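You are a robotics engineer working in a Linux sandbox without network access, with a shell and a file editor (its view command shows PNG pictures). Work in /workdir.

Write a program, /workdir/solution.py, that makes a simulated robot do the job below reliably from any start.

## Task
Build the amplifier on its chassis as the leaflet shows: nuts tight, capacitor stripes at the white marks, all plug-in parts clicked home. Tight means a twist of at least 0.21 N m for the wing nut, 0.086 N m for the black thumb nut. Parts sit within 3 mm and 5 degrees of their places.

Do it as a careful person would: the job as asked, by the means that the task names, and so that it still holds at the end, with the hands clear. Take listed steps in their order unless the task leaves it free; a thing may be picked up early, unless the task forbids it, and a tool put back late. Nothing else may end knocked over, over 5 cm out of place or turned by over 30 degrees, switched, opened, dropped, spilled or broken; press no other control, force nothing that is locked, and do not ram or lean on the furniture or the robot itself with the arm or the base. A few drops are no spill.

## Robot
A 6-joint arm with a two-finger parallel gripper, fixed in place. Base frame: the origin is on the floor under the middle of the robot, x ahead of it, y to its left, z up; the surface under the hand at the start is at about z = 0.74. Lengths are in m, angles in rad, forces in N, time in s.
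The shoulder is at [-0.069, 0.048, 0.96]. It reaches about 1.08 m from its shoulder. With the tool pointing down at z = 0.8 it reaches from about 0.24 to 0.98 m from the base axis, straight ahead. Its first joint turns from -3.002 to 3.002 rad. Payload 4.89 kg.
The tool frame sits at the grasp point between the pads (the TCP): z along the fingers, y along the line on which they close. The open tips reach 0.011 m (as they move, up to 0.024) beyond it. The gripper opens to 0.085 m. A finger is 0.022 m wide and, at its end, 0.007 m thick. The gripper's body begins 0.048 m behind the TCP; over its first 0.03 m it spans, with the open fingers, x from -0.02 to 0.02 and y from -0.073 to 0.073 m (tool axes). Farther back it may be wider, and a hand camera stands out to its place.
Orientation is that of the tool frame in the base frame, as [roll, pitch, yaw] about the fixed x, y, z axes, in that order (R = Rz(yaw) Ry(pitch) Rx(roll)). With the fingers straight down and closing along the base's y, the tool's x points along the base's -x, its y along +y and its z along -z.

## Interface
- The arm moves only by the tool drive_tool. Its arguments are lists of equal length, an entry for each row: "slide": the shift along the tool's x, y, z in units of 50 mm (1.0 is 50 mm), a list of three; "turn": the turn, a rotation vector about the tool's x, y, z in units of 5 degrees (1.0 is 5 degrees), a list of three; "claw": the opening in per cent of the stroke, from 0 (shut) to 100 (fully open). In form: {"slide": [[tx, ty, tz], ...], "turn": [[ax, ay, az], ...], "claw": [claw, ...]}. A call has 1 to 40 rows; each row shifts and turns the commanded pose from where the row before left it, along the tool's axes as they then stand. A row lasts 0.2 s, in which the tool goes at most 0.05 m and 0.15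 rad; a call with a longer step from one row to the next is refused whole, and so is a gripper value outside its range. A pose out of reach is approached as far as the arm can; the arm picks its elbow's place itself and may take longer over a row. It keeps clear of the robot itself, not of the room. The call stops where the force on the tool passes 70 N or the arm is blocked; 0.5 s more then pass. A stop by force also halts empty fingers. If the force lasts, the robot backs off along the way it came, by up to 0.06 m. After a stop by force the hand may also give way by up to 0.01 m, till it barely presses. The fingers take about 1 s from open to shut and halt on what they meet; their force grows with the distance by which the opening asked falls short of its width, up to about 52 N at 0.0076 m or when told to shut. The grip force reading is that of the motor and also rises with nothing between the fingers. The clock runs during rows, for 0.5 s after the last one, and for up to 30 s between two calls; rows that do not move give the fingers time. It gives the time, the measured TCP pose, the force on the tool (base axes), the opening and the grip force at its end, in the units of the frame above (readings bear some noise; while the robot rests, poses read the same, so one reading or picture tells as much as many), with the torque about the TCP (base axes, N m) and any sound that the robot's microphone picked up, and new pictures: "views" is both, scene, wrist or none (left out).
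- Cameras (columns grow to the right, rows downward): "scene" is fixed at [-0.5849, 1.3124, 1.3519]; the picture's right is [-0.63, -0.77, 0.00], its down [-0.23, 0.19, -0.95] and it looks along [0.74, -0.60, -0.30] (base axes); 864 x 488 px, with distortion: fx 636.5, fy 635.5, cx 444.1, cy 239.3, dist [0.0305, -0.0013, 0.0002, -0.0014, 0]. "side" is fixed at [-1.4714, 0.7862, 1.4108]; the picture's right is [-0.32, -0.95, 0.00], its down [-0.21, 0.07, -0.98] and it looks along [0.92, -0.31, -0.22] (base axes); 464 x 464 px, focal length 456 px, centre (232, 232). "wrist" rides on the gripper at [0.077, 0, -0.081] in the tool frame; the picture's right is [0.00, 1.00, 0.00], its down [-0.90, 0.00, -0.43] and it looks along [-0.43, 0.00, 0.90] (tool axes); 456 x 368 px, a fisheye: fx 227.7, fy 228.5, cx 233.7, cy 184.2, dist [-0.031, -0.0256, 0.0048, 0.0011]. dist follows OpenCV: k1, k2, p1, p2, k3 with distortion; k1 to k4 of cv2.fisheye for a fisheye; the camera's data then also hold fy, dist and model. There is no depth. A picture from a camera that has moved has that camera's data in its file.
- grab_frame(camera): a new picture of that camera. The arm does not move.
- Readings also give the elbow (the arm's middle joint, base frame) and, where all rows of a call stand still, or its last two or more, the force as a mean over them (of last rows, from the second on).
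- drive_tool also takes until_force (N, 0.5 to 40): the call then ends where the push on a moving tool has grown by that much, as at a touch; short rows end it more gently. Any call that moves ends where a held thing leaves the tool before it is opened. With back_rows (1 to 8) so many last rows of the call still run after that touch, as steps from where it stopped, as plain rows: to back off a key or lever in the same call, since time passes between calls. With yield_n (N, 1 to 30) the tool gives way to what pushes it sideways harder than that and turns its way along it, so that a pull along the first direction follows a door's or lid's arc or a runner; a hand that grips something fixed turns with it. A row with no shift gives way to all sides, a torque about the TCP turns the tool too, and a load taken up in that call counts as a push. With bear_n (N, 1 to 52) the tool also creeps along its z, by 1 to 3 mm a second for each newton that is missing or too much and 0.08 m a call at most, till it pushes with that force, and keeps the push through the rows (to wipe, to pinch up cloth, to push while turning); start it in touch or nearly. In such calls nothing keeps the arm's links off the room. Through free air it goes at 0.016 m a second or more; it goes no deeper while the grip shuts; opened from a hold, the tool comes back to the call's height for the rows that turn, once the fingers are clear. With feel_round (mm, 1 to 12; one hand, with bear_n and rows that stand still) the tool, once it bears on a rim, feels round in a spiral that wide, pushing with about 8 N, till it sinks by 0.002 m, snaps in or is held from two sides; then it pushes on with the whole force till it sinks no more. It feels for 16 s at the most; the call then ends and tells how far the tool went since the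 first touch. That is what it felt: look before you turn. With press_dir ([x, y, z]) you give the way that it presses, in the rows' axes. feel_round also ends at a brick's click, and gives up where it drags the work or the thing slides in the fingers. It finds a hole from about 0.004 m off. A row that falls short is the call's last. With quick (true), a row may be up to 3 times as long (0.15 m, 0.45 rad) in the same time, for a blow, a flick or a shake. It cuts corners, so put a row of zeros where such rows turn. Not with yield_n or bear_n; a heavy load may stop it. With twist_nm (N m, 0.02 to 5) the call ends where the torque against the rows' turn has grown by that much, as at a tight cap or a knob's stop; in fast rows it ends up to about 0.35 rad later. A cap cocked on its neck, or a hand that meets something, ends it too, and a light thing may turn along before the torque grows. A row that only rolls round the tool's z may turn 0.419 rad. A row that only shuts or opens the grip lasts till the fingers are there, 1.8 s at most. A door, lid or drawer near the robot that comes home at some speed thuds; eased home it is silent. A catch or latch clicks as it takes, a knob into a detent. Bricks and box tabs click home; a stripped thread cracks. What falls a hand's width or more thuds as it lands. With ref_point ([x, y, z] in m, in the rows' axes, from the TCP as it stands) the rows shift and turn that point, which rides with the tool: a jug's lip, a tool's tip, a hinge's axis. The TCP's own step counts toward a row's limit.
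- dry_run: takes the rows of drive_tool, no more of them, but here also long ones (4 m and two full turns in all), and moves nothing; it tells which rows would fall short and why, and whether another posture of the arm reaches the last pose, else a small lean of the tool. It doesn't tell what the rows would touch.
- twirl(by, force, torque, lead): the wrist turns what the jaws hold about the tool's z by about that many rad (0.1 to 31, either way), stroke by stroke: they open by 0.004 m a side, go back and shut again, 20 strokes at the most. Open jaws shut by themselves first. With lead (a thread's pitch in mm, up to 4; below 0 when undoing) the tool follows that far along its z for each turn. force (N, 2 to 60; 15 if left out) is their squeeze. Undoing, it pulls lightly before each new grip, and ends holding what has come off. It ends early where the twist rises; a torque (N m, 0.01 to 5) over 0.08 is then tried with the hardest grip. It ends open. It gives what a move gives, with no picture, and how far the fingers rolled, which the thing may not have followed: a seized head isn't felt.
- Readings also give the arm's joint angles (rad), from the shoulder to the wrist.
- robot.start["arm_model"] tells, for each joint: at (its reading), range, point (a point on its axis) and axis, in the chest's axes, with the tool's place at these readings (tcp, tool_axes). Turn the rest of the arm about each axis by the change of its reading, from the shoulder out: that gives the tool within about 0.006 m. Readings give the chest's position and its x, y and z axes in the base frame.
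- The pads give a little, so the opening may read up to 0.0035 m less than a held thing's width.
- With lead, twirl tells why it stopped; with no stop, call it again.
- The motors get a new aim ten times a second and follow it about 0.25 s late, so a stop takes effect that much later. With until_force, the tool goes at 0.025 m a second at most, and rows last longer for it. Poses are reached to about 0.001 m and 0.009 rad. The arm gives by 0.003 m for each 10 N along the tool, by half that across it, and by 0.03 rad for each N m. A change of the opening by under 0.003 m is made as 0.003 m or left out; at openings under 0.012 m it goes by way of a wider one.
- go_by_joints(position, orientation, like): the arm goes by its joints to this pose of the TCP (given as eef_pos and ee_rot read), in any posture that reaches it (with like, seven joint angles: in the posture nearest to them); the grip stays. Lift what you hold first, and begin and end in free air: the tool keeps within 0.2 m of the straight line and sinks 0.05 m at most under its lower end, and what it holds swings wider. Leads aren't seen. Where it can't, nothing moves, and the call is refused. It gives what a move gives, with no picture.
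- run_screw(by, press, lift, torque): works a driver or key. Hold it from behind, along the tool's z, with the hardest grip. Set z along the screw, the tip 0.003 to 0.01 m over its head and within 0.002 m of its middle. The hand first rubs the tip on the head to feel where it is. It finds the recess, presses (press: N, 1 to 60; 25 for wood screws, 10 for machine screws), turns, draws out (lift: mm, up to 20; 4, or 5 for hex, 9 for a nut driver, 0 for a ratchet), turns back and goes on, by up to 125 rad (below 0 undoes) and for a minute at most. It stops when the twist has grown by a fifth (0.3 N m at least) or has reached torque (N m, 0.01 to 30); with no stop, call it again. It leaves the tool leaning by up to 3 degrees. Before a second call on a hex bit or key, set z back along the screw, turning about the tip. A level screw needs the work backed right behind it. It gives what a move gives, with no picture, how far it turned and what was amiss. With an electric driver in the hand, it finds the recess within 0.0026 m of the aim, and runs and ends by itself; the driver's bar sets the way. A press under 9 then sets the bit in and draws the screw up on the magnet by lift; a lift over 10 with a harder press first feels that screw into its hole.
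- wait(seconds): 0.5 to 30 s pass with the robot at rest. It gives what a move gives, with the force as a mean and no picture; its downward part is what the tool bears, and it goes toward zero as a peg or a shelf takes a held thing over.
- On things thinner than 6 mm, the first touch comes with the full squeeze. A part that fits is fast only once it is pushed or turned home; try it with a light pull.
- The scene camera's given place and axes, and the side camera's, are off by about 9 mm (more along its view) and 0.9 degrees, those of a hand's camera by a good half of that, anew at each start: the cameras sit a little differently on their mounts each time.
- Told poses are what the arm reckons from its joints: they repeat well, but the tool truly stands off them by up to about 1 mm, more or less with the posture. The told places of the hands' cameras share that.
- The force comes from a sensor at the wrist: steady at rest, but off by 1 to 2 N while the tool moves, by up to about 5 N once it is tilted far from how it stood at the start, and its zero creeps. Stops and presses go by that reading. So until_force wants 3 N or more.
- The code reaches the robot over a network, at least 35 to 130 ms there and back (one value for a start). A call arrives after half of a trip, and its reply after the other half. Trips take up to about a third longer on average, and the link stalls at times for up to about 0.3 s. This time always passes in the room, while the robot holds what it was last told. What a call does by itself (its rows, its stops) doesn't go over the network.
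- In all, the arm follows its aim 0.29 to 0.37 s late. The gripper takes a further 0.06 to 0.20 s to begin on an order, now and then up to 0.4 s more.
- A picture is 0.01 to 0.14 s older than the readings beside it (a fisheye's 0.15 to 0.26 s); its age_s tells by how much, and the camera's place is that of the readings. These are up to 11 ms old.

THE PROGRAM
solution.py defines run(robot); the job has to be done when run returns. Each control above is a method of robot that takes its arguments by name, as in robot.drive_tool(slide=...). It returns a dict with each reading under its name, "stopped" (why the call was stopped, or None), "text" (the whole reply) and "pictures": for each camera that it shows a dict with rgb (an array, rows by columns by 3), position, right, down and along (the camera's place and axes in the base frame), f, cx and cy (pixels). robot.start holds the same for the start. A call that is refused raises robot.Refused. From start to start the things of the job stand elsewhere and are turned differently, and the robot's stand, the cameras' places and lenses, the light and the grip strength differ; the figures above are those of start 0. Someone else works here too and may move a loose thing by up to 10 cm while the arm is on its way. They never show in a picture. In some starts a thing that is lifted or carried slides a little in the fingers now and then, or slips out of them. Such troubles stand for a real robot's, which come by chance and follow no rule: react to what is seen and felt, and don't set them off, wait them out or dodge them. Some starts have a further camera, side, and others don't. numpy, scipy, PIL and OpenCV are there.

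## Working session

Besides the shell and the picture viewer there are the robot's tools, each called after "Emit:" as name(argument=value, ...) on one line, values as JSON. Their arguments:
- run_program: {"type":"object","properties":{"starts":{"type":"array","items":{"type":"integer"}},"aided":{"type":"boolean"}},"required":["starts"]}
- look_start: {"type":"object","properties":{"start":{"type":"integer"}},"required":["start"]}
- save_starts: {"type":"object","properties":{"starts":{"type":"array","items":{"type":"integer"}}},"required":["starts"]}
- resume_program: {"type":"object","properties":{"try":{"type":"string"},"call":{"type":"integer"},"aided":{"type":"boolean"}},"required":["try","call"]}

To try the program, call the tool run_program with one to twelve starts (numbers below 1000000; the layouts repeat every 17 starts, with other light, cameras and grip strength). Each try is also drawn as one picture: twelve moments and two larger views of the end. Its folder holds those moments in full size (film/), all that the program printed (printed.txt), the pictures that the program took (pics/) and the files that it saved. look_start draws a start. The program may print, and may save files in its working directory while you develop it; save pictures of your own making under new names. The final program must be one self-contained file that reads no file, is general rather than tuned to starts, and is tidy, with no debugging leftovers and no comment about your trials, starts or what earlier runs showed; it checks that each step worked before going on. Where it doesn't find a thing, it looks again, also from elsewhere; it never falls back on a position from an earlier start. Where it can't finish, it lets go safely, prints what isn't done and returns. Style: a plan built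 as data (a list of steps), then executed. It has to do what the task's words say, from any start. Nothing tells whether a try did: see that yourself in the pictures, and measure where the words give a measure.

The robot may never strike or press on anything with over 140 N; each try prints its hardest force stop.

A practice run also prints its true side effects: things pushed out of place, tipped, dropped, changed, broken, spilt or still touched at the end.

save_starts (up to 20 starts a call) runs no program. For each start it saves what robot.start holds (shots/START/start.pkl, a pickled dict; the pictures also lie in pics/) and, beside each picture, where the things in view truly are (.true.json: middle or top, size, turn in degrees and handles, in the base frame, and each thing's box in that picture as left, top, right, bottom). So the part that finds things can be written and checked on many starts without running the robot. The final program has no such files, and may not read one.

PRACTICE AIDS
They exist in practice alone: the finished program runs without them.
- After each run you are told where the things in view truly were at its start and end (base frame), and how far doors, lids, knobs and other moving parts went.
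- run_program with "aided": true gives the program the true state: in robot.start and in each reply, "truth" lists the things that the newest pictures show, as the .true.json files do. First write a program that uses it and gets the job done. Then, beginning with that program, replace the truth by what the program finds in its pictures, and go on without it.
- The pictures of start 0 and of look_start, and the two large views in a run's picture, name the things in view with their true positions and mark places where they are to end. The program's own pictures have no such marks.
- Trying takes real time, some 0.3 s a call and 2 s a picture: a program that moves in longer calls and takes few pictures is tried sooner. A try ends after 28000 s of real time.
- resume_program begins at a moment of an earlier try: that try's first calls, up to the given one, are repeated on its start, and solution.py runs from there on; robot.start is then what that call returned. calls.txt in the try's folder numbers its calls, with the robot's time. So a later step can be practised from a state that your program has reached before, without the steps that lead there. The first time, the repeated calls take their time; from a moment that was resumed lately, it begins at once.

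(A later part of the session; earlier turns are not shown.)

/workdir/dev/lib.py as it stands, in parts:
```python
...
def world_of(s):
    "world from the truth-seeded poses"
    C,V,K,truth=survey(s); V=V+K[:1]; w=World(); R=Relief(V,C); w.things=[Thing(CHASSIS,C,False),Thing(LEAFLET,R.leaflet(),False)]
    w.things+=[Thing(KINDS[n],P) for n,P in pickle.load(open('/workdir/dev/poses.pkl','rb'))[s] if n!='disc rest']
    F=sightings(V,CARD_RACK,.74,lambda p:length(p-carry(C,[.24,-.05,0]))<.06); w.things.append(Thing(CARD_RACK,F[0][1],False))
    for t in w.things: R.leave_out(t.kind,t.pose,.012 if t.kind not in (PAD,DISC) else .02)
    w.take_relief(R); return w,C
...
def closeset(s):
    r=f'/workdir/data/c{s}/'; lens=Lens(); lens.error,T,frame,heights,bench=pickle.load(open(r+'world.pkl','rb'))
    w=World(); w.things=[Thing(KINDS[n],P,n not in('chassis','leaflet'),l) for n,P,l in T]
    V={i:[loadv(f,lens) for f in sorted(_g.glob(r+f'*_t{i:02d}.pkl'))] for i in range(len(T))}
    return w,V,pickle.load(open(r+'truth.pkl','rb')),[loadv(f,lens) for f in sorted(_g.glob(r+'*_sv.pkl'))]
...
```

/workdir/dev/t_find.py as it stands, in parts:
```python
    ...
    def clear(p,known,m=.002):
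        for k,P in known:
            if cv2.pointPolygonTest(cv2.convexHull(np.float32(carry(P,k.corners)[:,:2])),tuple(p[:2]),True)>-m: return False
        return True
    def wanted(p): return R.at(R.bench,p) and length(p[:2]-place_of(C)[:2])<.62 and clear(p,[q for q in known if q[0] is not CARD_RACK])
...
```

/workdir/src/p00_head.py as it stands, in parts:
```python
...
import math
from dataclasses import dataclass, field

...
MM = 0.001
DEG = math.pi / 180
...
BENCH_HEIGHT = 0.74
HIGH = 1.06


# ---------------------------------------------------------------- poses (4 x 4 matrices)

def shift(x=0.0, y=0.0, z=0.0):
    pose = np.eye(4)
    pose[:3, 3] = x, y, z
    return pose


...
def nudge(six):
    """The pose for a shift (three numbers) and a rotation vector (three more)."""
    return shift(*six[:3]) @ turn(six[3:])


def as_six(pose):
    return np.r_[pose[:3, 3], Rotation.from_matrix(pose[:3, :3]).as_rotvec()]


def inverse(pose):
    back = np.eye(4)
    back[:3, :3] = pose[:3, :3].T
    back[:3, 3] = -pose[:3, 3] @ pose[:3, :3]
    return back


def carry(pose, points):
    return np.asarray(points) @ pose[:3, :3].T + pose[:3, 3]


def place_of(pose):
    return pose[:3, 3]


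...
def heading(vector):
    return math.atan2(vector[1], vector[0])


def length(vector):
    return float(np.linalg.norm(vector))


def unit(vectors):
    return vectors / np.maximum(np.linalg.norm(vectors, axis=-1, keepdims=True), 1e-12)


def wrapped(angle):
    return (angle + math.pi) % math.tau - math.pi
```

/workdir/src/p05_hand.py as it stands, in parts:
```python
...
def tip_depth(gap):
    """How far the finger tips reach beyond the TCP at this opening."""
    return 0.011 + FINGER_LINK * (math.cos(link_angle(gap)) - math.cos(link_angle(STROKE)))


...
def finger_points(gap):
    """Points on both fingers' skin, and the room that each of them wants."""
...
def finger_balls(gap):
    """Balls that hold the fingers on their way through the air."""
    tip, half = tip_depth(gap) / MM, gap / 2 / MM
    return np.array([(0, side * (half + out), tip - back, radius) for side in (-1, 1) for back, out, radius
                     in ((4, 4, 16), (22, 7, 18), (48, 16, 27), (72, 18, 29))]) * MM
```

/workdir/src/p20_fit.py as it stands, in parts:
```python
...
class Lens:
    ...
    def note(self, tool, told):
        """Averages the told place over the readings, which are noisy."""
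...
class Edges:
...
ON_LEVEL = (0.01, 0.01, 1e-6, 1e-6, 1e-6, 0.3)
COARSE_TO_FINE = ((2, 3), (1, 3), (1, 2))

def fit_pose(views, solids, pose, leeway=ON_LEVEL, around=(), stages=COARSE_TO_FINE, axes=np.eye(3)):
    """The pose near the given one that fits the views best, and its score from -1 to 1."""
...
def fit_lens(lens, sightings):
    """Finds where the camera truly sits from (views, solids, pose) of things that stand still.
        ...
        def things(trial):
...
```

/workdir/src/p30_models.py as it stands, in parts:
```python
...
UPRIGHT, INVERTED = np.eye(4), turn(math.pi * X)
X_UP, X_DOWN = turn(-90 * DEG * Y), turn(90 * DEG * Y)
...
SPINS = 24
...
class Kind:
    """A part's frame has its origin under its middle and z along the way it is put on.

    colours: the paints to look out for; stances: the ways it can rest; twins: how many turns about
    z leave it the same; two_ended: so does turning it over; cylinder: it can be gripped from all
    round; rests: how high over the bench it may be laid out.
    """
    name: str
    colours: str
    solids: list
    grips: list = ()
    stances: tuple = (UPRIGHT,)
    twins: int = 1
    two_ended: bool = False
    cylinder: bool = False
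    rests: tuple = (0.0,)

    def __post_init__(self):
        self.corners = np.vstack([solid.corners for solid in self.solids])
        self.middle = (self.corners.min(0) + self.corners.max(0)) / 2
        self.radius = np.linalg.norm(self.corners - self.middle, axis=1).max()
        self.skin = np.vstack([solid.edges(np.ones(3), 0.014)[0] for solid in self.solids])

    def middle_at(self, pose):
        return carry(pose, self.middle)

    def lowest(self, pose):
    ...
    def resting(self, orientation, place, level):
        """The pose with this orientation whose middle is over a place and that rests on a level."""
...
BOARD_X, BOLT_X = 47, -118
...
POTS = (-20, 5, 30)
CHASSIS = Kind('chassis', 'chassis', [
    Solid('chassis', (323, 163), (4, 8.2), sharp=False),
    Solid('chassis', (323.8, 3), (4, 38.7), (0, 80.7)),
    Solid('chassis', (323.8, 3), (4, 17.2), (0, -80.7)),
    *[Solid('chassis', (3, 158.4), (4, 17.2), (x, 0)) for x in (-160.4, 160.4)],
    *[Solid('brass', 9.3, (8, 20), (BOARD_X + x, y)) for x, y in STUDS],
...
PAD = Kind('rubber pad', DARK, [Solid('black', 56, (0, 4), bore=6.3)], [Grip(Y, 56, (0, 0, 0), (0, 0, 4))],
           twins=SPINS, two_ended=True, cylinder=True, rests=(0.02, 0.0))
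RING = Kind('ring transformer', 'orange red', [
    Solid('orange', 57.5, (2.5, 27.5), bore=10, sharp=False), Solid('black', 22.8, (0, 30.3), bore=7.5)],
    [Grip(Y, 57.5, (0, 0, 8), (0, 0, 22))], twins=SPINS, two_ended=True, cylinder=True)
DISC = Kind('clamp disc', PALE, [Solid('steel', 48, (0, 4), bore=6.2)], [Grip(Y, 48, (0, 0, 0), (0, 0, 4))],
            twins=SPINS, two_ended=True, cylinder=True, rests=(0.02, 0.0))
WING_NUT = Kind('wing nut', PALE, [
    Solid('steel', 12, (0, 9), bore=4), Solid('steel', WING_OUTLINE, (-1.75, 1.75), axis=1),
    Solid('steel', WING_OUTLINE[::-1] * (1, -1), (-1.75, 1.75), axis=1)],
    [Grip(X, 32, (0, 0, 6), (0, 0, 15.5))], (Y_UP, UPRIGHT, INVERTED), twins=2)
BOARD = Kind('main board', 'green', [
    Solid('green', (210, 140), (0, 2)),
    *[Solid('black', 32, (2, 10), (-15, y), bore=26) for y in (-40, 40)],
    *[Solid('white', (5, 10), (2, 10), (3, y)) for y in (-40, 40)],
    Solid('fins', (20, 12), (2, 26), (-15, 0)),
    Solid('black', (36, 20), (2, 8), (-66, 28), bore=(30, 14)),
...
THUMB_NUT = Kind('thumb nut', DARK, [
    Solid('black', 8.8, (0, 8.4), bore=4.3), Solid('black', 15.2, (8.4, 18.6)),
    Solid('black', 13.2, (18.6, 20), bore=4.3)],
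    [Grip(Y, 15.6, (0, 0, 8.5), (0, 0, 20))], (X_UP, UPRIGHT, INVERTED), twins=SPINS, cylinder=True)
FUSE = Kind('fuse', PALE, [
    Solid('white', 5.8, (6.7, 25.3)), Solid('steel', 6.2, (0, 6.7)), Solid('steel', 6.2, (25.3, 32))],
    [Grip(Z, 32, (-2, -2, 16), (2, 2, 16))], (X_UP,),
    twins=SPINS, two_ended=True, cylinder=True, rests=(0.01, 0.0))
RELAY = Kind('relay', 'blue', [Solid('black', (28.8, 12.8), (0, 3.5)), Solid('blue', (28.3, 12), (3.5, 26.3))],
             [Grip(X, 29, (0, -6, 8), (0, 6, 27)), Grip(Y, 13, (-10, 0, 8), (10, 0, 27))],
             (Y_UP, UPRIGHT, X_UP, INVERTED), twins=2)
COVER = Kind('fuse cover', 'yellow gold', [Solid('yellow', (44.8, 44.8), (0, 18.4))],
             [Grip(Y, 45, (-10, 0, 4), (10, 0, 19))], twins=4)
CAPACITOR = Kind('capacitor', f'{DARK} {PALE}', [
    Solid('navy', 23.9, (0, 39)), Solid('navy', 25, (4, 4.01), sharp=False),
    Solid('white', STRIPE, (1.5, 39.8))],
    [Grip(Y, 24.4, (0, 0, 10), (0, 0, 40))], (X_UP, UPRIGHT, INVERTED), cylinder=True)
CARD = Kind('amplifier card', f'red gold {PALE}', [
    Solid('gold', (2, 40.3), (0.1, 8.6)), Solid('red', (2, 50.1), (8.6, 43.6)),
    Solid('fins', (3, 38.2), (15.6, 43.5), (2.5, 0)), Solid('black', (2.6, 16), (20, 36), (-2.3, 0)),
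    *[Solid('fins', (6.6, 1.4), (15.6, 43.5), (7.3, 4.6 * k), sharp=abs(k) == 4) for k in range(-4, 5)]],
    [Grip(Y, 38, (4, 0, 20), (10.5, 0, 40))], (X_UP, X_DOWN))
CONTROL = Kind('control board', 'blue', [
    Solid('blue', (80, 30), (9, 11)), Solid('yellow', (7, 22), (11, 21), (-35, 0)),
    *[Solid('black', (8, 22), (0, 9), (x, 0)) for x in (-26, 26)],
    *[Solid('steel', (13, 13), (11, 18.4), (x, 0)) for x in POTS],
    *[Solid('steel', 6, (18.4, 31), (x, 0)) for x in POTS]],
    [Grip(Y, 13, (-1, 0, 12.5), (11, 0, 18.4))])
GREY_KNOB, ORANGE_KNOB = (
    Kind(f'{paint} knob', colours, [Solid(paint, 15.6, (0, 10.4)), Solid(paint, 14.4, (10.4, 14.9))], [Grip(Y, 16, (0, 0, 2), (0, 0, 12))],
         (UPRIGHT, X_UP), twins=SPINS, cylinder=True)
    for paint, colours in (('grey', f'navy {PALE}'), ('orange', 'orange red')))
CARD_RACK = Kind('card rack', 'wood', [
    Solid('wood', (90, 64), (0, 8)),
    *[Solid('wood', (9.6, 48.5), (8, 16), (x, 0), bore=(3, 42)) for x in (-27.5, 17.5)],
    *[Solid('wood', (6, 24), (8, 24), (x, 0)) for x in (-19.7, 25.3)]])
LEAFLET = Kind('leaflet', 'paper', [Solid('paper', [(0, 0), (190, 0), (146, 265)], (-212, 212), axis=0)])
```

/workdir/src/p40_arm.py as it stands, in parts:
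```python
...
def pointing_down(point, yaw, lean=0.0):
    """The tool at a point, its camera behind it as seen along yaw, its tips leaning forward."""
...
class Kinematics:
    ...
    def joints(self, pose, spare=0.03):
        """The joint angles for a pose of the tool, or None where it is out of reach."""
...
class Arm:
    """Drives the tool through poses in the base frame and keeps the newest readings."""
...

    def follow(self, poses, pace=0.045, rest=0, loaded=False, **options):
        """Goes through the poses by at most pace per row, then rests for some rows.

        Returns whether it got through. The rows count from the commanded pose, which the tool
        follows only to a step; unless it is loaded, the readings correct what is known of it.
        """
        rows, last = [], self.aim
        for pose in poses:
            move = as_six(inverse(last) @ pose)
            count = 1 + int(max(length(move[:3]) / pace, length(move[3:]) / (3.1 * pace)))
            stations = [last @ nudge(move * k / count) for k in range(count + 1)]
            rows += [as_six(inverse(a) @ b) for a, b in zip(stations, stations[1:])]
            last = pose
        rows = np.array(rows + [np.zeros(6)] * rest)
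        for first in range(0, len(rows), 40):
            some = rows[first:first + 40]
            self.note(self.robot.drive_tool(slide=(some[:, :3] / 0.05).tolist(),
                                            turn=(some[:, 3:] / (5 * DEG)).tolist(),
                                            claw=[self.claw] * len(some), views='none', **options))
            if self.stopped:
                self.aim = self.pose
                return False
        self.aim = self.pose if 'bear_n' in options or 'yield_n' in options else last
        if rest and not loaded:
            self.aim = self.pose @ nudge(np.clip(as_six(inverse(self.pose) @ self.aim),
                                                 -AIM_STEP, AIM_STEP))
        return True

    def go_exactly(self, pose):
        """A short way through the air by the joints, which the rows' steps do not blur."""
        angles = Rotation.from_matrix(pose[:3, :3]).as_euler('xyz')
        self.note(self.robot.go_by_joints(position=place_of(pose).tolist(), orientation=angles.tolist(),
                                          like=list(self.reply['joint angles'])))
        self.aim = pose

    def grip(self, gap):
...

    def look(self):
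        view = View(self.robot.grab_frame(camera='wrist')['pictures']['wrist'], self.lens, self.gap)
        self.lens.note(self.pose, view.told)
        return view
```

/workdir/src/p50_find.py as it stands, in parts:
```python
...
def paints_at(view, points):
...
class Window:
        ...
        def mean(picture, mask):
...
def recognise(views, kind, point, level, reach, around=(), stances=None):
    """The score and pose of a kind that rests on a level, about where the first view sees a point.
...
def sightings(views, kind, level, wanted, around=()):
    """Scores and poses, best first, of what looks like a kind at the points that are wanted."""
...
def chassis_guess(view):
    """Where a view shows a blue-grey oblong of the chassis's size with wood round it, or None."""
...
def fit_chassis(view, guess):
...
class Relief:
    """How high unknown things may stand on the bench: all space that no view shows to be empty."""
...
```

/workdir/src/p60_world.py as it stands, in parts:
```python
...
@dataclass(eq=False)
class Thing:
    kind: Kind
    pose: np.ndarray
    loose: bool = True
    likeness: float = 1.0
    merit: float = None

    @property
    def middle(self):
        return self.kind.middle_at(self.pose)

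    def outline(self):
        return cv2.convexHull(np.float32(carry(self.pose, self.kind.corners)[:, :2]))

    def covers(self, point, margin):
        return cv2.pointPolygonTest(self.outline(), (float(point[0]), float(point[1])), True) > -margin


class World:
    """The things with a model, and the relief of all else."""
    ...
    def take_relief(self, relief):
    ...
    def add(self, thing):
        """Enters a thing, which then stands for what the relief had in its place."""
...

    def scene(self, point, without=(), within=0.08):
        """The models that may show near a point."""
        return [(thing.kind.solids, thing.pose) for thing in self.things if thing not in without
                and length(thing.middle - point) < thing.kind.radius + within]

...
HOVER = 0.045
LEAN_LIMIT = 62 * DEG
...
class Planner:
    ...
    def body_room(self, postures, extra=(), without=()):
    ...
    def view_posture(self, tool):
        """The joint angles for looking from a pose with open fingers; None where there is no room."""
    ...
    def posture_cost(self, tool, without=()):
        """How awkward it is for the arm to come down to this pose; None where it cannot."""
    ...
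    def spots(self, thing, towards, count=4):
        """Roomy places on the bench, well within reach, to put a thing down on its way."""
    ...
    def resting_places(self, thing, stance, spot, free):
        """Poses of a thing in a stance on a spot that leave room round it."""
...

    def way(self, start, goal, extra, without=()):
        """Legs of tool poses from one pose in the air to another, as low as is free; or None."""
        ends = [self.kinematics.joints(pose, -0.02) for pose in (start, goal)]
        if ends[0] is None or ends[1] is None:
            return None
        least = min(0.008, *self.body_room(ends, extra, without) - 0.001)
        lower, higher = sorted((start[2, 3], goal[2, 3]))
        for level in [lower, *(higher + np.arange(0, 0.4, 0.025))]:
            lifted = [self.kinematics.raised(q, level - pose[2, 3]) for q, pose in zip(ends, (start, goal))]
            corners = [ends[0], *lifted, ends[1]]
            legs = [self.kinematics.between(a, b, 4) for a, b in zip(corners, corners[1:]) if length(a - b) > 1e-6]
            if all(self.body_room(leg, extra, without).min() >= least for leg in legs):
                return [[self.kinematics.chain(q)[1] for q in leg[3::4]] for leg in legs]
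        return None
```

```bash
cd /workdir && df -h . | tail -1 && du -sh runs data && python - <<'E'
def sub(f,a,b,n=1):
    s=open(f).read(); assert s.count(a)>=1,(f,a); open(f,'w').write(s.replace(a,b) if n==0 else s.replace(a,b,n))
# ---- models
sub('src/p30_models.py','''    round; rests: how high over the bench it may be laid out.
''','''    round; rests: how high over the bench it may be laid out; sure: the merit that close views of
    it must reach.
''')
sub('src/p30_models.py','''    rests: tuple = (0.0,)
''','''    rests: tuple = (0.0,)
    sure: float = 0.5
''')
sub('src/p30_models.py','''(X_UP, UPRIGHT, INVERTED), twins=SPINS, cylinder=True)
FUSE''','''(X_UP, UPRIGHT, INVERTED),
    twins=SPINS, cylinder=True, sure=0.77)
FUSE''')
# ---- world
sub('src/p60_world.py','''class Thing:
    kind: Kind
    pose: np.ndarray
    loose: bool = True
    likeness: float = 1.0
    merit: float = None

''','''class Thing:
    """likeness: how well the search bore it out; merit: how well close views did, if there were any."""
    kind: Kind
    pose: np.ndarray
    fitted: bool = False
    likeness: float = 1.0
    merit: float = None

    @property
    def doubted(self):
        return self.merit is not None and self.merit < self.kind.sure

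''')
sub('src/p60_world.py','''    def scene(self, point''','''    def fitted(self, kind):
        return next(thing for thing in self.things if thing.fitted and thing.kind is kind)

    def move_assembly(self, member, pose):
        """Moves the chassis and all that is fitted to it so that one of them comes to a pose."""
        change = pose @ inverse(member.pose)
        for thing in self.things:
            if thing.fitted:
                thing.pose = change @ thing.pose

    def scene(self, point''')
sub('src/p60_world.py','''    def way(self''','''    def rolls_over(self, tips, gap, thing):
        """The tool straight down with its tips at a point, rolls from there, and the room at each."""
        tool = pointing_down(tips + tip_depth(gap) * Z, heading(tips - self.kinematics.base))
        tool = tool @ turn(-self.kinematics.joints(tool, -1)[5] * Z)
        rolls, skin = np.arange(-160, 161, 2.5) * DEG, finger_points(gap)
        poses = [tool @ turn(roll * Z) for roll in rolls]
        room = self.world.room(np.array([carry(pose, skin[:, :3]) for pose in poses]), skin[:, 3], [thing])
        return tool, rolls, np.where([self.posture_cost(pose, [thing]) is None for pose in poses], -1, room.min(1))

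    def way(self''')
E
cat > src/p70_pilot.py <<'E'
# ---------------------------------------------------------------- going about

def above(pose, height):
    return shift(0, 0, height) @ pose


class Pilot:
    """Takes the hand, and what it holds, through the air. hold is the tool's pose in that thing's frame."""

    def __init__(self, robot):
        self.arm = Arm(robot)
        self.world = World()
        self.planner = Planner(self.world, self.arm.kinematics)
        self.held = self.hold = None

    def go(self, poses, **options):
        if not self.arm.follow(poses, **options):
            raise Setback(f'the arm stopped: {self.arm.stopped}')

    def go_warily(self, pose, force=8):
        """A straight way that ends at a touch. One stop alone may come from the sensor's noise."""
        for _ in range(2):
            if self.arm.follow([pose], pace=0.005, rest=2, until_force=force):
                return True
        return False

    def balls(self, gap):
        """Balls round the fingers, as they are and at a gap, and round their load (tool frame)."""
        balls = [finger_balls(self.arm.gap), finger_balls(gap)]
        if self.held:
            points = carry(inverse(self.hold), self.held.kind.skin)
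            balls.append(np.c_[points, np.full(len(points), 0.004)])
        return balls

    def clear_of(self, tool, balls):
        """The lowest pose straight over one of the tool in which the balls have room."""
        for _ in range(20):
            angles = self.arm.kinematics.joints(tool, -0.02)
            if (angles is None or self.arm.kinematics.joints(above(tool, 0.005)) is None
                    or self.planner.body_room([angles], balls)[0] > 0.008):
                break
            tool = above(tool, 0.005)
        return tool

    def travel(self, goal, gap=None):
        """Goes to a pose in the air. On the way, empty fingers go to the gap if one is given."""
        balls = self.balls(self.arm.gap if gap is None else gap)
        first, last = self.clear_of(self.arm.aim, balls), self.clear_of(goal, balls)
        legs = self.planner.way(first, last, balls)
        if legs is None:
            raise Setback('there is no free way')
        if first is not self.arm.aim:
            self.go([first], pace=0.02, rest=1)
        if gap is not None:
            self.arm.claw = 100 * gap / STROKE
        self.go([pose for leg in legs for pose in leg + leg[-1:]], rest=2)
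        if last is not goal and not self.go_warily(goal):
            raise Setback('the hand met something on its way down')

    def look_from(self, tool):
        self.travel(tool, STROKE)
        return self.arm.look()
E
python - <<'E'
def sub(f,a,b,n=1):
    s=open(f).read(); assert s.count(a)>=1,(f,a); open(f,'w').write(s.replace(a,b) if n==0 else s.replace(a,b,n))
f='/workdir/src/p00_head.py'
sub(f,'''HIGH = 1.06

''','''HIGH = 1.06


class Setback(Exception):
    """Something went otherwise than planned. Another attempt may mend it."""

''')
f='/workdir/src/p40_arm.py'
sub(f,'''        self.note(self.robot.go_by_joints(position=place_of(pose).tolist(), orientation=angles.tolist(),
                                          like=list(self.reply['joint angles'])))
        self.aim = pose
''','''        self.call(self.robot.go_by_joints, position=place_of(pose).tolist(), orientation=angles.tolist(),
                  like=list(self.reply['joint angles']))
        self.aim = self.pose if self.stopped else pose
''')
sub(f,'''            self.note(self.robot.drive_tool(slide=(some[:, :3] / 0.05).tolist(),
                                            turn=(some[:, 3:] / (5 * DEG)).tolist(),
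                                            claw=[self.claw] * len(some), views='none', **options))
''','''            self.call(self.robot.drive_tool, slide=(some[:, :3] / 0.05).tolist(),
                      turn=(some[:, 3:] / (5 * DEG)).tolist(), claw=[self.claw] * len(some),
                      views='none', **options)
''')
sub(f,'''    def follow(self''','''    def call(self, control, **arguments):
        try:
            self.note(control(**arguments))
        except self.robot.Refused as refusal:
            raise Setback(f'the robot refused a move: {refusal}') from refusal

    def follow(self''')
sub(f,'''    def look(self):''','''    def steady_twist(self):
        twists = []
        for _ in range(5):
            self.follow([], rest=1, loaded=True)
            twists.append(self.twist)
        return float(np.mean(twists))

    def look(self):''')
E
cat > src/p75_scout.py <<'E'
# ---------------------------------------------------------------- finding things

# Places of the camera in the chassis's frame: (x, y) for a survey of the bench round it and for a
# closer sweep, and (x, y, height, yaw, lean) for finding how the camera sits on the hand.
SURVEY = [(-0.4, -0.15), (-0.15, -0.17), (0.1, -0.17), (0.35, -0.17), (0.55, -0.15),
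          (0.5, 0.08), (0.3, 0.08), (0, 0.02), (-0.35, 0.05)]
SWEEP = [(side * x, y) for side, y in ((1, -0.25), (-1, -0.08), (1, 0.1)) for x in np.linspace(-0.6, 0.6, 8)]
GAUGING = [(0, -0.05, 0.2, 0, 0), (0.1, 0, 0.17, 1.5, 0), (-0.1, 0, 0.17, -1.5, 0),
           (0, -0.16, 0.15, 0, 0.5), (0.024, 0.018, 0.19, 2.2, -0.3), (-0.024, 0.018, 0.19, -2.2, -0.3)]
BIG = [BOARD, PAD, DISC, RING, COVER, CONTROL, CARD, CAPACITOR, CARD_RACK]
SMALL = [RELAY, FUSE, WING_NUT, THUMB_NUT, ORANGE_KNOB, GREY_KNOB]
SIGHT = np.array([-0.35, 0, 0.937])
ASKEW = (0.01, 0.01, 0.004, 0.15, 0.15, 0.3)


def camera_at(point, yaw, lean=0.0):
    """The pose of the tool that puts its camera at a point."""
    tool = pointing_down((0, 0, 0), yaw, lean)
    return shift(*point - carry(tool, place_of(CAMERA_IN_TOOL))) @ tool


class Scout:
    """Looks for things with the hand camera and enters them in the world."""

    def __init__(self, pilot, counts):
        self.pilot, self.counts = pilot, counts
        self.arm, self.world, self.planner = pilot.arm, pilot.world, pilot.planner
        self.chassis = None
        self.surveyed = []

    def take_stock(self):
        self.pilot.go([above(self.arm.aim, max(0, HIGH - self.arm.aim[2, 3]))])
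        overview = self.find_chassis()
        self.surveyed = self.survey(SURVEY, 0.33) + [overview]
        self.map_bench(self.surveyed)
        self.gauge_lens(overview)
        self.map_bench(self.surveyed)
        for kinds in [[kind] for kind in BIG] + [SMALL]:
            self.enter(self.surveyed, kinds)

    def within_reach(self, tool):
        """The tool's pose, drawn towards the robot as far as needed; None if that does not help."""
        inward = np.r_[unit(self.arm.kinematics.base[:2] - tool[:2, 3]), 0]
        for step in np.arange(0, 0.3, 0.015):
            if self.planner.view_posture(shift(*step * inward) @ tool) is not None:
                return shift(*step * inward) @ tool
        return None

    def find_chassis(self):
        """Looks round from high up, and returns a view from over the chassis."""
        for out, bearing in itertools.product((0.42, 0.62), (35, -15, 80, -60, 120, -105, 160, -150)):
            place = self.arm.kinematics.base + out * turn(bearing * DEG * Z)[:3, 0]
            tool = self.within_reach(camera_at(np.r_[place[:2], HIGH + 0.08], bearing * DEG))
            guess = None if tool is None else chassis_guess(self.pilot.look_from(tool))
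            if guess is None:
                continue
            yaw = heading(place_of(guess))
            tool = self.within_reach(camera_at(place_of(guess) + turn(yaw * Z)[:3, :3] @ (-0.08, 0, 0.4), yaw))
            view = self.pilot.look_from(tool)
            guess = chassis_guess(view)
            if guess is not None:
                pose, score = fit_chassis(view, guess)
                if score > 0.1:
                    self.chassis = Thing(CHASSIS, pose, fitted=True)
                    return view
        raise Setback('the chassis is not to be seen')

    def survey(self, stations, height, yaw=0.0):
        frame = self.chassis.pose
        tools = [self.within_reach(camera_at(carry(frame, (x, y, height)), heading(frame[:3, 1]) + yaw))
                 for x, y in stations]
        return [self.pilot.look_from(tool) for tool in tools if tool is not None]

    def map_bench(self, views):
        relief = Relief(views, self.chassis.pose)
        leaflet = relief.leaflet()
        self.world.take_relief(relief)
        self.world.things = []
        self.world.add(self.chassis)
        if leaflet is not None:
            self.world.add(Thing(LEAFLET, leaflet))

    def gauge_lens(self, overview):
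        views, frame = [overview], self.chassis.pose
        for x, y, height, yaw, lean in GAUGING:
            for more in (0, 0.03, 0.06, 0.09):
                tool = camera_at(carry(frame, (x, y, height + more)), heading(frame[:3, 1]) + yaw, lean)
                if self.planner.view_posture(tool) is not None:
                    views.append(self.pilot.look_from(tool))
                    break
        self.chassis.pose, = fit_lens(self.arm.lens, [(views, CHASSIS.solids, frame)])

    def enter(self, views, kinds):
        """Enters the likeliest sightings of some kinds, as many of each as are still missing."""
        def free(point, margin=0.002):
            return (self.world.relief.at(self.world.relief.bench, point)
                    and length(point - self.chassis.middle) < 0.7
                    and not any(length((thing.middle - point)[:2]) < 0.008 if thing.doubted
                                else thing.covers(point, margin)
                                for thing in self.world.things if thing.kind is not CARD_RACK))

        around = [(CHASSIS.solids, self.chassis.pose)]
        found = [Thing(kind, pose, likeness=likeness) for kind in kinds for rest in kind.rests
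                 for likeness, pose in sightings(views, kind, self.world.level + rest, free, around)]
        for thing in sorted(found, key=lambda thing: -thing.likeness):
            known = sum(other.kind is thing.kind and not other.doubted for other in self.world.things)
            if thing.likeness > 0.25 and known < self.counts.get(thing.kind, 1) and free(thing.middle, 0.004):
                self.world.things = [other for other in self.world.things
                                     if not (other.doubted and other.covers(thing.middle, 0.01))]
                self.world.add(thing)

    def look_closely(self, thing, lean, yaw=None):
        """A close view of a thing with about this lean, and about along a heading if one is given."""
        point, options = thing.middle, []
        now = self.arm.kinematics.joints(self.arm.aim, -0.1)
        distance = 0.165 + 0.5 * max(0, thing.kind.radius - 0.03)
        for towards, tilt, more in itertools.product(np.arange(24) * 15 * DEG, (0, 0.25, 0.5, 0.75), (0, 0.05)):
            tool = pointing_down((0, 0, 0), towards, tilt)
            eye = point - (distance + more) * tool[:3, :3] @ SIGHT
            tool = camera_at(eye, towards, tilt)
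            angles = self.planner.view_posture(tool)
            if angles is not None:
                line = point + np.outer(np.arange(0.02, 0.12, 0.008), unit(eye - point))
                hidden = self.world.room(line, 0.006, [thing]).min() < 0
                astray = 0.1 * abs(angles[5] - now[5]) if yaw is None else abs(wrapped(towards - yaw))
                cost = 2 * abs(tilt - lean) + 10 * more + astray + 0.04 * angles[5] ** 2 + 2 * hidden
                options.append((cost, tool))
        if not options:
            thing.merit = 0.0
            raise Setback(f'what may be the {thing.kind.name} cannot be looked at')
        return self.pilot.look_from(min(options, key=lambda option: option[0])[1])

    def identify(self, thing, views):
        """Corrects a thing's kind and pose by what views show in its place, and sets its merit."""
        around, found = self.world.scene(thing.middle, [thing]), []
        for kind in SMALL if thing.kind in SMALL else [thing.kind]:
            levels = [self.world.level + rest for rest in kind.rests]
            if self.chassis.covers(thing.middle, 0):
                levels = [thing.kind.lowest(thing.pose)]
            for level, stance in itertools.product(levels, kind.stances):
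                likeness, pose = recognise(views, kind, thing.middle, level, 0.008, around, [stance])
                pose, fit = fit_pose(views, kind.solids, pose, around=around)
                found.append((likeness + fit, fit, kind, pose))
        thing.merit, fit, thing.kind, thing.pose = max(found, key=lambda option: option[0])
        if len(views) > 1:
            askew, better = fit_pose(views, thing.kind.solids, thing.pose, ASKEW, around, WIDE_TO_FINE)
            thing.merit += max(0, better - fit - 0.15)
            if better > fit + 0.3 and length(as_six(inverse(thing.pose) @ askew)[3:]) > 6 * DEG:
                thing.pose = askew

    def examine(self, thing):
        """Looks at a thing from above and aslant, and returns the views."""
        kind, views = thing.kind, [self.look_closely(thing, 0)]
        self.identify(thing, views)
        yaws = [heading(thing.middle - views[0].eye) + math.copysign(1.5, self.arm.reply['joint angles'][-1])]
        if thing.kind is CAPACITOR and abs(thing.pose[2, 2]) < 0.5:
            yaws = [heading(end * thing.pose[:3, 2]) for end in (1, -1)]
        views += [self.look_closely(thing, 0.5, yaw) for yaw in yaws]
        self.identify(thing, views)
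        if thing.doubted:
            if all(paints_at(view, thing.middle) == BENCH for view in views):
                self.world.things.remove(thing)
            self.enter(views, [kind])
        else:
            self.refit_neighbours(thing, views)
        return views

    def refit_neighbours(self, thing, views):
        for other in self.world.things:
            if (other is not thing and not other.fitted and other.kind is not LEAFLET
                    and other.covers(thing.middle, thing.kind.radius + 0.035)):
                pose, fit = fit_pose(views, other.kind.solids, other.pose, ON_LEVEL,
                                     self.world.scene(other.middle, [other]), WIDE_TO_FINE)
                if fit > 0.15:
                    other.pose = pose

    def searches(self):
        """Sets of views that are ever more thorough."""
        yield self.surveyed
        self.surveyed = self.survey(SURVEY, 0.3, 0.5)
        yield self.surveyed
        yield self.survey(SWEEP, 0.22)

    def candidates(self, kind):
        """What may be a part of this kind: things that are known, then what searches turn up."""
        def known(wanted):
            while things := [thing for thing in self.world.things if not thing.fitted and wanted(thing)]:
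                yield max(things, key=lambda thing: thing.likeness)

        def own(thing):
            return thing.kind is kind and not thing.doubted

        def mistakable(thing):
            return kind in SMALL and thing.kind in SMALL and thing.merit is None

        yield from itertools.islice(known(own), 4)
        for views in self.searches():
            for _ in range(2):
                self.enter(views, [kind])
                yield from itertools.islice(known(own), 2)
            yield from known(mistakable)

    def find(self, kind):
        """A loose part of this kind that close views bear out, and those views."""
        for thing in self.candidates(kind):
            views = self.examine(thing)
            if thing.kind is kind and not thing.doubted:
                return thing, views
        nearly = [thing for thing in self.world.things if thing.kind is kind and thing.doubted]
        for thing in sorted(nearly, key=lambda thing: -thing.merit)[:1]:
            views = self.examine(thing)
            if thing.kind is kind and thing.merit > 0.6 * kind.sure:
                return thing, views
        raise Setback(f'no {kind.name} is to be seen')
E
sed -i 's/^COARSE_TO_FINE = ((2, 3), (1, 3), (1, 2))/COARSE_TO_FINE = ((2, 3), (1, 3), (1, 2))\nWIDE_TO_FINE = ((3, 4), *COARSE_TO_FINE)/' src/p20_fit.py
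cat > src/p80_handler.py <<'E'
# ---------------------------------------------------------------- handling parts

STIFFNESS = 3000
# How far a part is expected to sit from where it was gripped, and how far it may slide (tool axes).
IN_HAND = (0.0015, 0.0005, 0.0005, 0.005, 0.03, 0.01)
SLIDING = (0.005, 0.0005, 0.005, 0.02, 0.25, 0.02)


class Handler:
    """Takes parts up, lowers them by feel and lets them go."""

    def __init__(self, pilot, scout):
        self.pilot, self.scout = pilot, scout
        self.arm, self.world, self.planner = pilot.arm, pilot.world, pilot.planner
        self.move = None
        self.unloaded = 0.0

    @property
    def held_pose(self):
        return self.arm.pose @ inverse(self.pilot.hold)

    @property
    def push(self):
        return self.arm.force[2] - self.unloaded

    @property
    def snapped(self):
        return 'snap' in self.arm.heard

    def holds(self):
        return abs(self.arm.gap - self.move.width + 0.001) < 0.003

    def fetch(self, kind, goal, leans):
        """Takes a part so that it can go to a goal, if need be after turning or moving it."""
        for _ in range(4):
            thing, views = self.scout.find(kind)
            moves = self.planner.moves(thing, [goal], leans)
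            self.take(thing, moves[0] if moves else self.restaging(thing, goal), views)
            if moves:
                return
            self.set_down(self.move.goal)
        raise Setback(f'the {kind.name} cannot be taken so that it fits')

    def restaging(self, thing, goal):
        """A move to a roomy spot, from which the part is easier to fit: upright, if that can be."""
        for stance in sorted(thing.kind.stances, key=lambda stance: stance is not UPRIGHT):
            for spot, free in self.planner.spots(thing, place_of(goal)):
                moves = self.planner.moves(thing, self.planner.resting_places(thing, stance, spot, free))
                if moves:
                    return moves[0]
        raise Setback(f'there is no room to grip the {thing.kind.name}')

    def take(self, thing, move, views):
        thing.pose, self.move = move.source, move
        self.pilot.travel(above(thing.pose @ move.hold, HOVER), move.opening)
        if views:
            thing.pose, _ = fit_pose(views + [self.arm.look()], thing.kind.solids, thing.pose,
                                     around=self.world.scene(thing.middle, [thing]))
        tool = thing.pose @ move.hold
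        self.pilot.go([above(tool, HOVER)])
        if not (self.pilot.go_warily(above(tool, 0.004)) and self.arm.follow([tool], pace=0.002, rest=2)):
            raise Setback(f'the fingers met something over the {thing.kind.name}')
        # The pads centre and square the part; along them, it stays where it was.
        hold = move.hold @ nudge(as_six(inverse(tool) @ self.arm.pose) * (1, 0, 1, 0, 1, 0))
        self.arm.grip(move.width - 0.02)
        self.arm.follow([], rest=2, loaded=True)
        if not self.holds():
            self.arm.grip(move.opening)
            raise Setback(f'the fingers did not close on the {thing.kind.name}')
        self.world.things.remove(thing)
        self.pilot.held, self.pilot.hold = thing, hold
        self.pilot.go([above(self.arm.aim, 0.004)], pace=0.002)
        if not self.pilot.go_warily(above(self.arm.aim, 0.012), 14):
            raise Setback(f'the {thing.kind.name} does not come up')
        self.pilot.go([above(self.arm.aim, HOVER - 0.01)], pace=0.02, rest=1)

    def measure_hold(self, view):
        """Corrects the hold by a view, and returns the part's pose."""
        part, axes = self.pilot.held, view.tool[:3, :3]
        if not self.holds():
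            raise Setback(f'the {part.kind.name} has left the fingers')
        expected = view.tool @ inverse(self.pilot.hold)
        around = self.world.scene(place_of(expected), within=0.15)
        spin = np.r_[np.zeros(5), 0.04 * (part.kind is CAPACITOR)]
        pose, fit = fit_pose([view], part.kind.solids, expected, IN_HAND + spin, around, axes=axes)
        slid, better = fit_pose([view], part.kind.solids, expected, SLIDING + spin, around, WIDE_TO_FINE, axes)
        if better > fit + 0.25:
            self.pilot.hold = inverse(slid) @ view.tool
            raise Setback(f'the {part.kind.name} has slid in the fingers')
        self.pilot.hold = inverse(pose) @ view.tool
        return pose

    def sink(self, depth, limit, step):
        """Goes down in steps till a snap or a push over the limit, or for a depth through free air."""
        self.arm.follow([], rest=3)
        self.unloaded, self.arm.heard = self.arm.force[2], ''
        floor = self.arm.pose[2, 3] - depth
        for _ in range(int((depth + 2 * limit / STIFFNESS) / step) + 3):
            self.pilot.go([above(self.arm.aim, -step)], rest=3, loaded=True)
            if self.snapped or self.push > limit or self.arm.pose[2, 3] < floor:
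                break

    def ease(self):
        """Takes all but a light touch off what the hand presses on."""
        for _ in range(3):
            if self.push > 5:
                self.arm.follow([above(self.arm.aim, (self.push - 3) / STIFFNESS)], pace=0.004, rest=3, loaded=True)

    def feel_round(self, force):
        """Rubs the held part on the rim that it rests on, till it drops in."""
        self.ease()
        self.arm.follow([], rest=1, bear_n=force, feel_round=3, press_dir=(-self.arm.aim[2, :3]).tolist())
        self.arm.follow([], rest=3, loaded=True)

    def withdraw(self):
        self.pilot.go([above(self.arm.aim, 0.004)], pace=0.002)
        self.pilot.go([above(self.arm.aim, HOVER)], pace=0.02, rest=1)

    def let_go(self):
        """Releases the held part where it is, and returns it."""
        self.ease()
        part = self.pilot.held
        part.pose, part.likeness, part.merit = self.held_pose, 2.0, None
        self.arm.grip(self.move.opening)
        self.pilot.held = None
        self.world.add(part)
        self.withdraw()
        return part

    def set_down(self, pose):
        tool = pose @ self.pilot.hold
        self.pilot.travel(above(tool, HOVER))
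        if self.pilot.go_warily(above(tool, 0.005)):
            self.sink(0.008, 2, 0.001)
        else:
            self.unloaded = self.arm.force[2]
        self.let_go()

    def press(self, part, top, limit, step):
        """Presses with the shut finger tips on a part whose top is to come to a point, till it snaps."""
        tool, rolls, room = self.planner.rolls_over(top, 0, part)
        best = (np.minimum(room, 0.003) - 0.0002 * np.abs(rolls)).argmax()
        if room[best] < 0:
            raise Setback(f'there is no room to press the {part.kind.name}')
        proud = max(0, part.kind.highest(part.pose) - top[2]) + 0.003
        tool = above(tool @ turn(rolls[best] * Z), proud)
        self.pilot.travel(above(tool, 0.025), 0.0)
        self.arm.grip(0)
        self.pilot.go_warily(tool)
        self.sink(proud + 0.002, limit, step)
        self.ease()
        self.withdraw()
        return self.snapped

    def recover(self):
        """Gets the hand clear after a setback, and puts back what it still holds."""
        part = self.pilot.held
        if part and not self.holds():
            part.pose = part.kind.resting(self.move.source, place_of(self.arm.pose), self.world.level)
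            part.likeness, part.merit, self.pilot.held = 2.0, None, None
            self.world.things.append(part)
        lifted = above(self.arm.aim, 0.06)
        free = self.arm.kinematics.joints(lifted) is None or self.pilot.go_warily(lifted, 14)
        if self.pilot.held and free:
            self.set_down(self.move.source)
        elif self.pilot.held:
            self.unloaded = self.arm.force[2]
            self.let_go()
E
cat > src/p90_job.py <<'E'
# ---------------------------------------------------------------- fitting parts

PITCH = 0.8 * MM
PUSH_IN_GRIP, PUSH_WITH_TIPS = 31, 58


@dataclass
class Wrench:
    """How the fingers turn a nut: their gap on it, shut on it and clear of it, the height of their
    tips over its base, and the twist to reach (N m), which is well over what counts as tight."""
    width: float
    squeeze: float
    opening: float
    height: float
    twist: float


WRENCHES = {WING_NUT: Wrench(0.0035, 0.0, 0.039, 0.0105, 0.36),
            THUMB_NUT: Wrench(0.0156, 0.010, 0.0205, 0.013, 0.15)}


@dataclass
class Step:
    """A part goes to a seat in the frame of a base. Heights over the seat (mm): at entry, it would
    meet a rim if it were off; at rest, it comes to bear if it is not."""
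    name: str
    method: str
    kind: Kind
    base: Kind
    seat: np.ndarray
    entry: float
    rest: float = 0.0
    lean: float = 0.02


class Builder:
    """Carries out steps. Each method ends with the part fitted, or raises a Setback."""

    def __init__(self, robot, plan):
        counts = {step.kind: sum(other.kind is step.kind for other in plan) for step in plan}
        self.pilot = Pilot(robot)
        self.scout = Scout(self.pilot, counts)
        self.handler = Handler(self.pilot, self.scout)
        self.arm, self.world, self.planner = self.pilot.arm, self.pilot.world, self.pilot.planner

    def do(self, step):
        base = self.world.fitted(step.base)
        self.handler.fetch(step.kind, above(base.pose @ step.seat, step.rest * MM), (0, step.lean))
        part, seat = self.pilot.held, inverse(base.pose) @ above(self.handler.move.goal, -step.rest * MM)
        getattr(self, step.method)(step, base, seat)
        if step.kind is not WING_NUT:
            part.pose = base.pose @ seat
        part.fitted = True

    def line_up(self, step, base, seat):
        """Holds the part over its seat and measures both in one picture. Returns the seat's pose."""
        self.pilot.travel(above(base.pose @ seat @ self.pilot.hold, max(step.entry + 5, 20) * MM))
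        self.arm.follow([], rest=1)
        view = self.arm.look()
        held = (step.kind.solids, self.handler.measure_hold(view))
        pose, fit = fit_pose([view], base.kind.solids, base.pose,
                             around=[held, *self.world.scene(base.middle, [base], 0.2)])
        if fit < 0:
            raise Setback(f'the {base.kind.name} is not where it was')
        self.world.move_assembly(base, pose)
        self.arm.go_exactly(above(base.pose @ seat @ self.pilot.hold, (step.entry + 2) * MM))
        return base.pose @ seat

    def height_over(self, goal):
        """How high the held part is over its goal, in millimetres."""
        return (self.handler.held_pose[2, 3] - goal[2, 3]) / MM

    def bring_in(self, step, base, seat):
        """Lowers the held part over its bolt or pins, till it rests."""
        goal, highest = self.line_up(step, base, seat), step.rest + min(2.0, 0.55 * (step.entry - step.rest))
        self.handler.sink((step.entry - step.rest + 5) * MM, 4, 0.002)
        if self.height_over(goal) > highest:
            self.handler.feel_round(8)
        if not step.rest - 2 < self.height_over(goal) < highest:
            raise Setback(f'the {step.kind.name} stopped {self.height_over(goal):.1f} mm over its seat')
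        return goal

    def lay(self, step, base, seat):
        self.bring_in(step, base, seat)
        self.handler.let_go()

    def plug(self, step, base, seat):
        goal = self.line_up(step, base, seat)
        self.handler.sink((step.entry + 3) * MM, PUSH_IN_GRIP, 0.002)
        if not self.handler.snapped and self.height_over(goal) > step.entry - 1.5:
            self.handler.feel_round(PUSH_IN_GRIP)
        snapped, height = self.handler.snapped, self.height_over(goal)
        if not snapped and not 0.5 < height < step.entry + 0.5:
            raise Setback(f'the {step.kind.name} stopped {height:.1f} mm over its seat, without a click')
        part, top = self.handler.let_go(), np.r_[goal[:2, 3], step.kind.highest(goal)]
        if not snapped and not self.handler.press(part, top, PUSH_WITH_TIPS, 0.002):
            raise Setback(f'the {step.kind.name} does not click home')

    def clip_in(self, step, base, seat):
        """Lays a fuse on its clips and presses it in. If it lies too far along, it is laid anew."""
        for _ in range(4):
            goal = self.line_up(step, base, seat)
            self.handler.sink((step.entry + 2 - step.rest) * MM, 1.5, 0.001)
            fuse = self.handler.let_go()
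            top = np.r_[FUSE.middle_at(goal)[:2], FUSE.highest(goal)]
            if self.handler.press(fuse, top, 28, 0.001):
                return
            self.handler.take(fuse, replace(self.handler.move, source=above(goal, 2.2 * MM)), [])
        raise Setback('the fuse does not click home')

    def screw_on(self, step, base, seat):
        goal = self.bring_in(step, base, seat)
        nut = self.handler.let_go()
        nut.pose[2, 3] = goal[2, 3]
        self.tighten(nut, WRENCHES[nut.kind], step.rest * MM)
        self.arm.grip(WRENCHES[nut.kind].opening)
        self.handler.withdraw()

    def stroke(self, nut, wrench):
        """The tool's pose on the seated nut, and the widest span of rolls, half a turn at most."""
        tips = place_of(nut.pose) + (wrench.height + tip_depth(wrench.width) - tip_depth(wrench.opening)) * Z
        tool, rolls, room = self.planner.rolls_over(tips, wrench.opening, nut)
        spans = [(rolls[first], rolls[last]) for first, last in itertools.combinations(range(len(rolls)), 2)
                 if rolls[last] - rolls[first] < math.pi + 0.01 and room[first:last + 1].min() > 0]
        if not spans:
            raise Setback(f'there is no room to turn the {nut.kind.name}')
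        return tool, *max(spans, key=lambda span: span[1] - span[0] - 0.01 * abs(span[0] + span[1]))

    def tighten(self, nut, wrench, rise):
        """Turns a nut down by strokes from a rise over its seat, till it bears the wrench's twist."""
        tool, first, last = self.stroke(nut, wrench)

        def roll_of(pose):
            return heading((inverse(tool) @ pose)[:3, 0])

        def grip_pose():
            return above(tool, max(0, rise - turned * PITCH / math.tau)) @ turn(roll * Z)

        roll = first + (roll_of(nut.pose) - first) % math.pi * (nut.kind is WING_NUT)
        turned, wary = 0.0, 0
        self.pilot.travel(above(grip_pose(), 0.03), wrench.opening)
        if not self.pilot.go_warily(grip_pose()):
            raise Setback(f'the fingers met something over the {nut.kind.name}')
        slack = self.arm.steady_twist()
        self.arm.grip(wrench.squeeze)
        for _ in range(400):
            if abs(self.arm.gap - wrench.width) > 0.003 or turned > 2 * rise / PITCH * math.tau:
                break
            stride = min(last - roll, 0.1 if wary else math.pi)
            self.arm.follow([self.arm.aim @ turn(stride / 2 * Z), self.arm.aim @ turn(stride * Z)], pace=0.12,
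                            rest=1, loaded=True, twist_nm=0.8 * wrench.twist)
            turned, roll = turned + roll_of(self.arm.pose) - roll, roll_of(self.arm.pose)
            twist = self.arm.twist - slack
            if twist > 0.4 * wrench.twist:
                twist = self.arm.steady_twist() - slack
            if twist > wrench.twist:
                nut.pose = nut.pose @ turn((roll_of(nut.pose) - roll) * Z)
                return turned
            wary = 8 if twist > 0.4 * wrench.twist else max(0, wary - 1)
            if roll > last - 0.03:
                self.arm.grip(wrench.opening)
                back, roll = first - roll, first
                self.pilot.go([self.arm.aim @ turn(back / 2 * Z), self.arm.aim @ turn(back * Z), grip_pose()], pace=0.12)
                self.arm.grip(wrench.squeeze)
        self.arm.grip(wrench.opening)
        raise Setback(f'the {nut.kind.name} does not go tight')

    def attempt(self, action, *arguments, times=6):
        """Repeats an action that meets with setbacks, and returns whether it came off."""
        for _ in range(times):
            try:
                action(*arguments)
                return True
            except Setback as setback:
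                print(f'Setback: {setback}.')
            for _ in range(3):
                try:
                    self.handler.recover()
                    break
                except Setback as setback:
                    print(f'Setback while clearing up: {setback}.')
            else:
                return False
        return False

    def leave(self):
        """Lets go of what may still be held, as low as can be, and takes the hand clear."""
        if self.pilot.held:
            self.pilot.go_warily(above(self.arm.aim, self.world.level - self.arm.aim[2, 3]))
            self.arm.grip(self.handler.move.opening)
        self.arm.follow([above(self.arm.aim, max(0, HIGH - 0.06 - self.arm.aim[2, 3]))], pace=0.02, rest=2)


# ---------------------------------------------------------------- the job, as the leaflet shows it

def at(x, y, z, stance=UPRIGHT):
    return shift(x * MM, y * MM, z * MM) @ stance


PLAN = [
    Step('rubber pad on the bolt', 'lay', PAD, CHASSIS, at(BOLT_X, 0, 8), entry=45),
    Step('ring transformer on the pad', 'lay', RING, CHASSIS, at(BOLT_X, 0, 12), entry=41),
    Step('clamp disc on the transformer', 'lay', DISC, CHASSIS, at(BOLT_X, 0, 42), entry=11),
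    Step('wing nut', 'screw_on', WING_NUT, CHASSIS, at(BOLT_X, 0, 46), entry=7.3, rest=5),
    Step('main board on the studs', 'lay', BOARD, CHASSIS, at(BOARD_X, 0, 20), entry=9, lean=LEAN_LIMIT),
    Step('back thumb nut', 'screw_on', THUMB_NUT, CHASSIS, at(BOARD_X - 96, 61, 22), entry=7.3, rest=5),
    Step('front thumb nut', 'screw_on', THUMB_NUT, CHASSIS, at(BOARD_X + 96, -61, 22), entry=7.3, rest=5),
    Step('back fuse', 'clip_in', FUSE, BOARD, at(-50, -19, 12.2, X_UP), entry=4.5, rest=2.6),
    Step('front fuse', 'clip_in', FUSE, BOARD, at(-50, -41, 12.2, X_UP), entry=4.5, rest=2.6),
    Step('relay', 'plug', RELAY, BOARD, at(-66, 28, 2), entry=6),
    Step('fuse cover', 'plug', COVER, BOARD, at(-66, -30, 2.5), entry=10),
    Step('back capacitor', 'plug', CAPACITOR, BOARD, at(-15, 40, 2.5), entry=8.5),
    Step('front capacitor', 'plug', CAPACITOR, BOARD, at(-15, -40, 2.5), entry=8.5),
    Step('left amplifier card', 'plug', CARD, BOARD, at(30, 30, 2.5), entry=8.5, lean=LEAN_LIMIT),
    Step('right amplifier card', 'plug', CARD, BOARD, at(68, 30, 2.5), entry=8.5, lean=LEAN_LIMIT),
    Step('control board', 'plug', CONTROL, BOARD, at(48, -34, 2.5), entry=5),
    Step('left grey knob', 'plug', GREY_KNOB, CONTROL, at(POTS[0], 0, 21.3), entry=10),
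    Step('middle grey knob', 'plug', GREY_KNOB, CONTROL, at(POTS[1], 0, 21.3), entry=10),
    Step('orange knob', 'plug', ORANGE_KNOB, CONTROL, at(POTS[2], 0, 21.3), entry=10),
]


def run(robot):
    builder, left = Builder(robot, PLAN), list(PLAN)
    if builder.attempt(builder.scout.take_stock, times=2):
        while left and builder.attempt(builder.do, left[0]):
            print(f'Done: {left.pop(0).name}.')
    builder.leave()
    print('Not done: ' + ', '.join(step.name for step in left) + '.' if left else 'The amplifier is built.')
E
sed -i 's/^from dataclasses import dataclass, field/from dataclasses import dataclass, replace/' src/p00_head.py
cat > dev/build.py <<'E'
import glob
parts=[open(f).read().strip('\n') for f in sorted(glob.glob('/workdir/src/p*.py'))]
open('/workdir/solution.py','w').write('\n\n\n'.join(parts)+'\n')
E
sed -i "s/Thing(KINDS\[n\],P,n not in('chassis','leaflet'),l)/Thing(KINDS[n],P,n=='chassis',l)/; s/Thing(CHASSIS,C,False),Thing(LEAFLET,R.leaflet(),False)/Thing(CHASSIS,C,True),Thing(LEAFLET,R.leaflet())/; s/Thing(CARD_RACK,F\[0\]\[1\],False)/Thing(CARD_RACK,F[0][1])/" dev/lib.py; cd dev; python -c "import lib"; python -m pyflakes --version
```

```text
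/dev/vda        252G  3.1G   79G   4% /
1.7G	runs
116K	data
python3.13: No module named pyflakes
```

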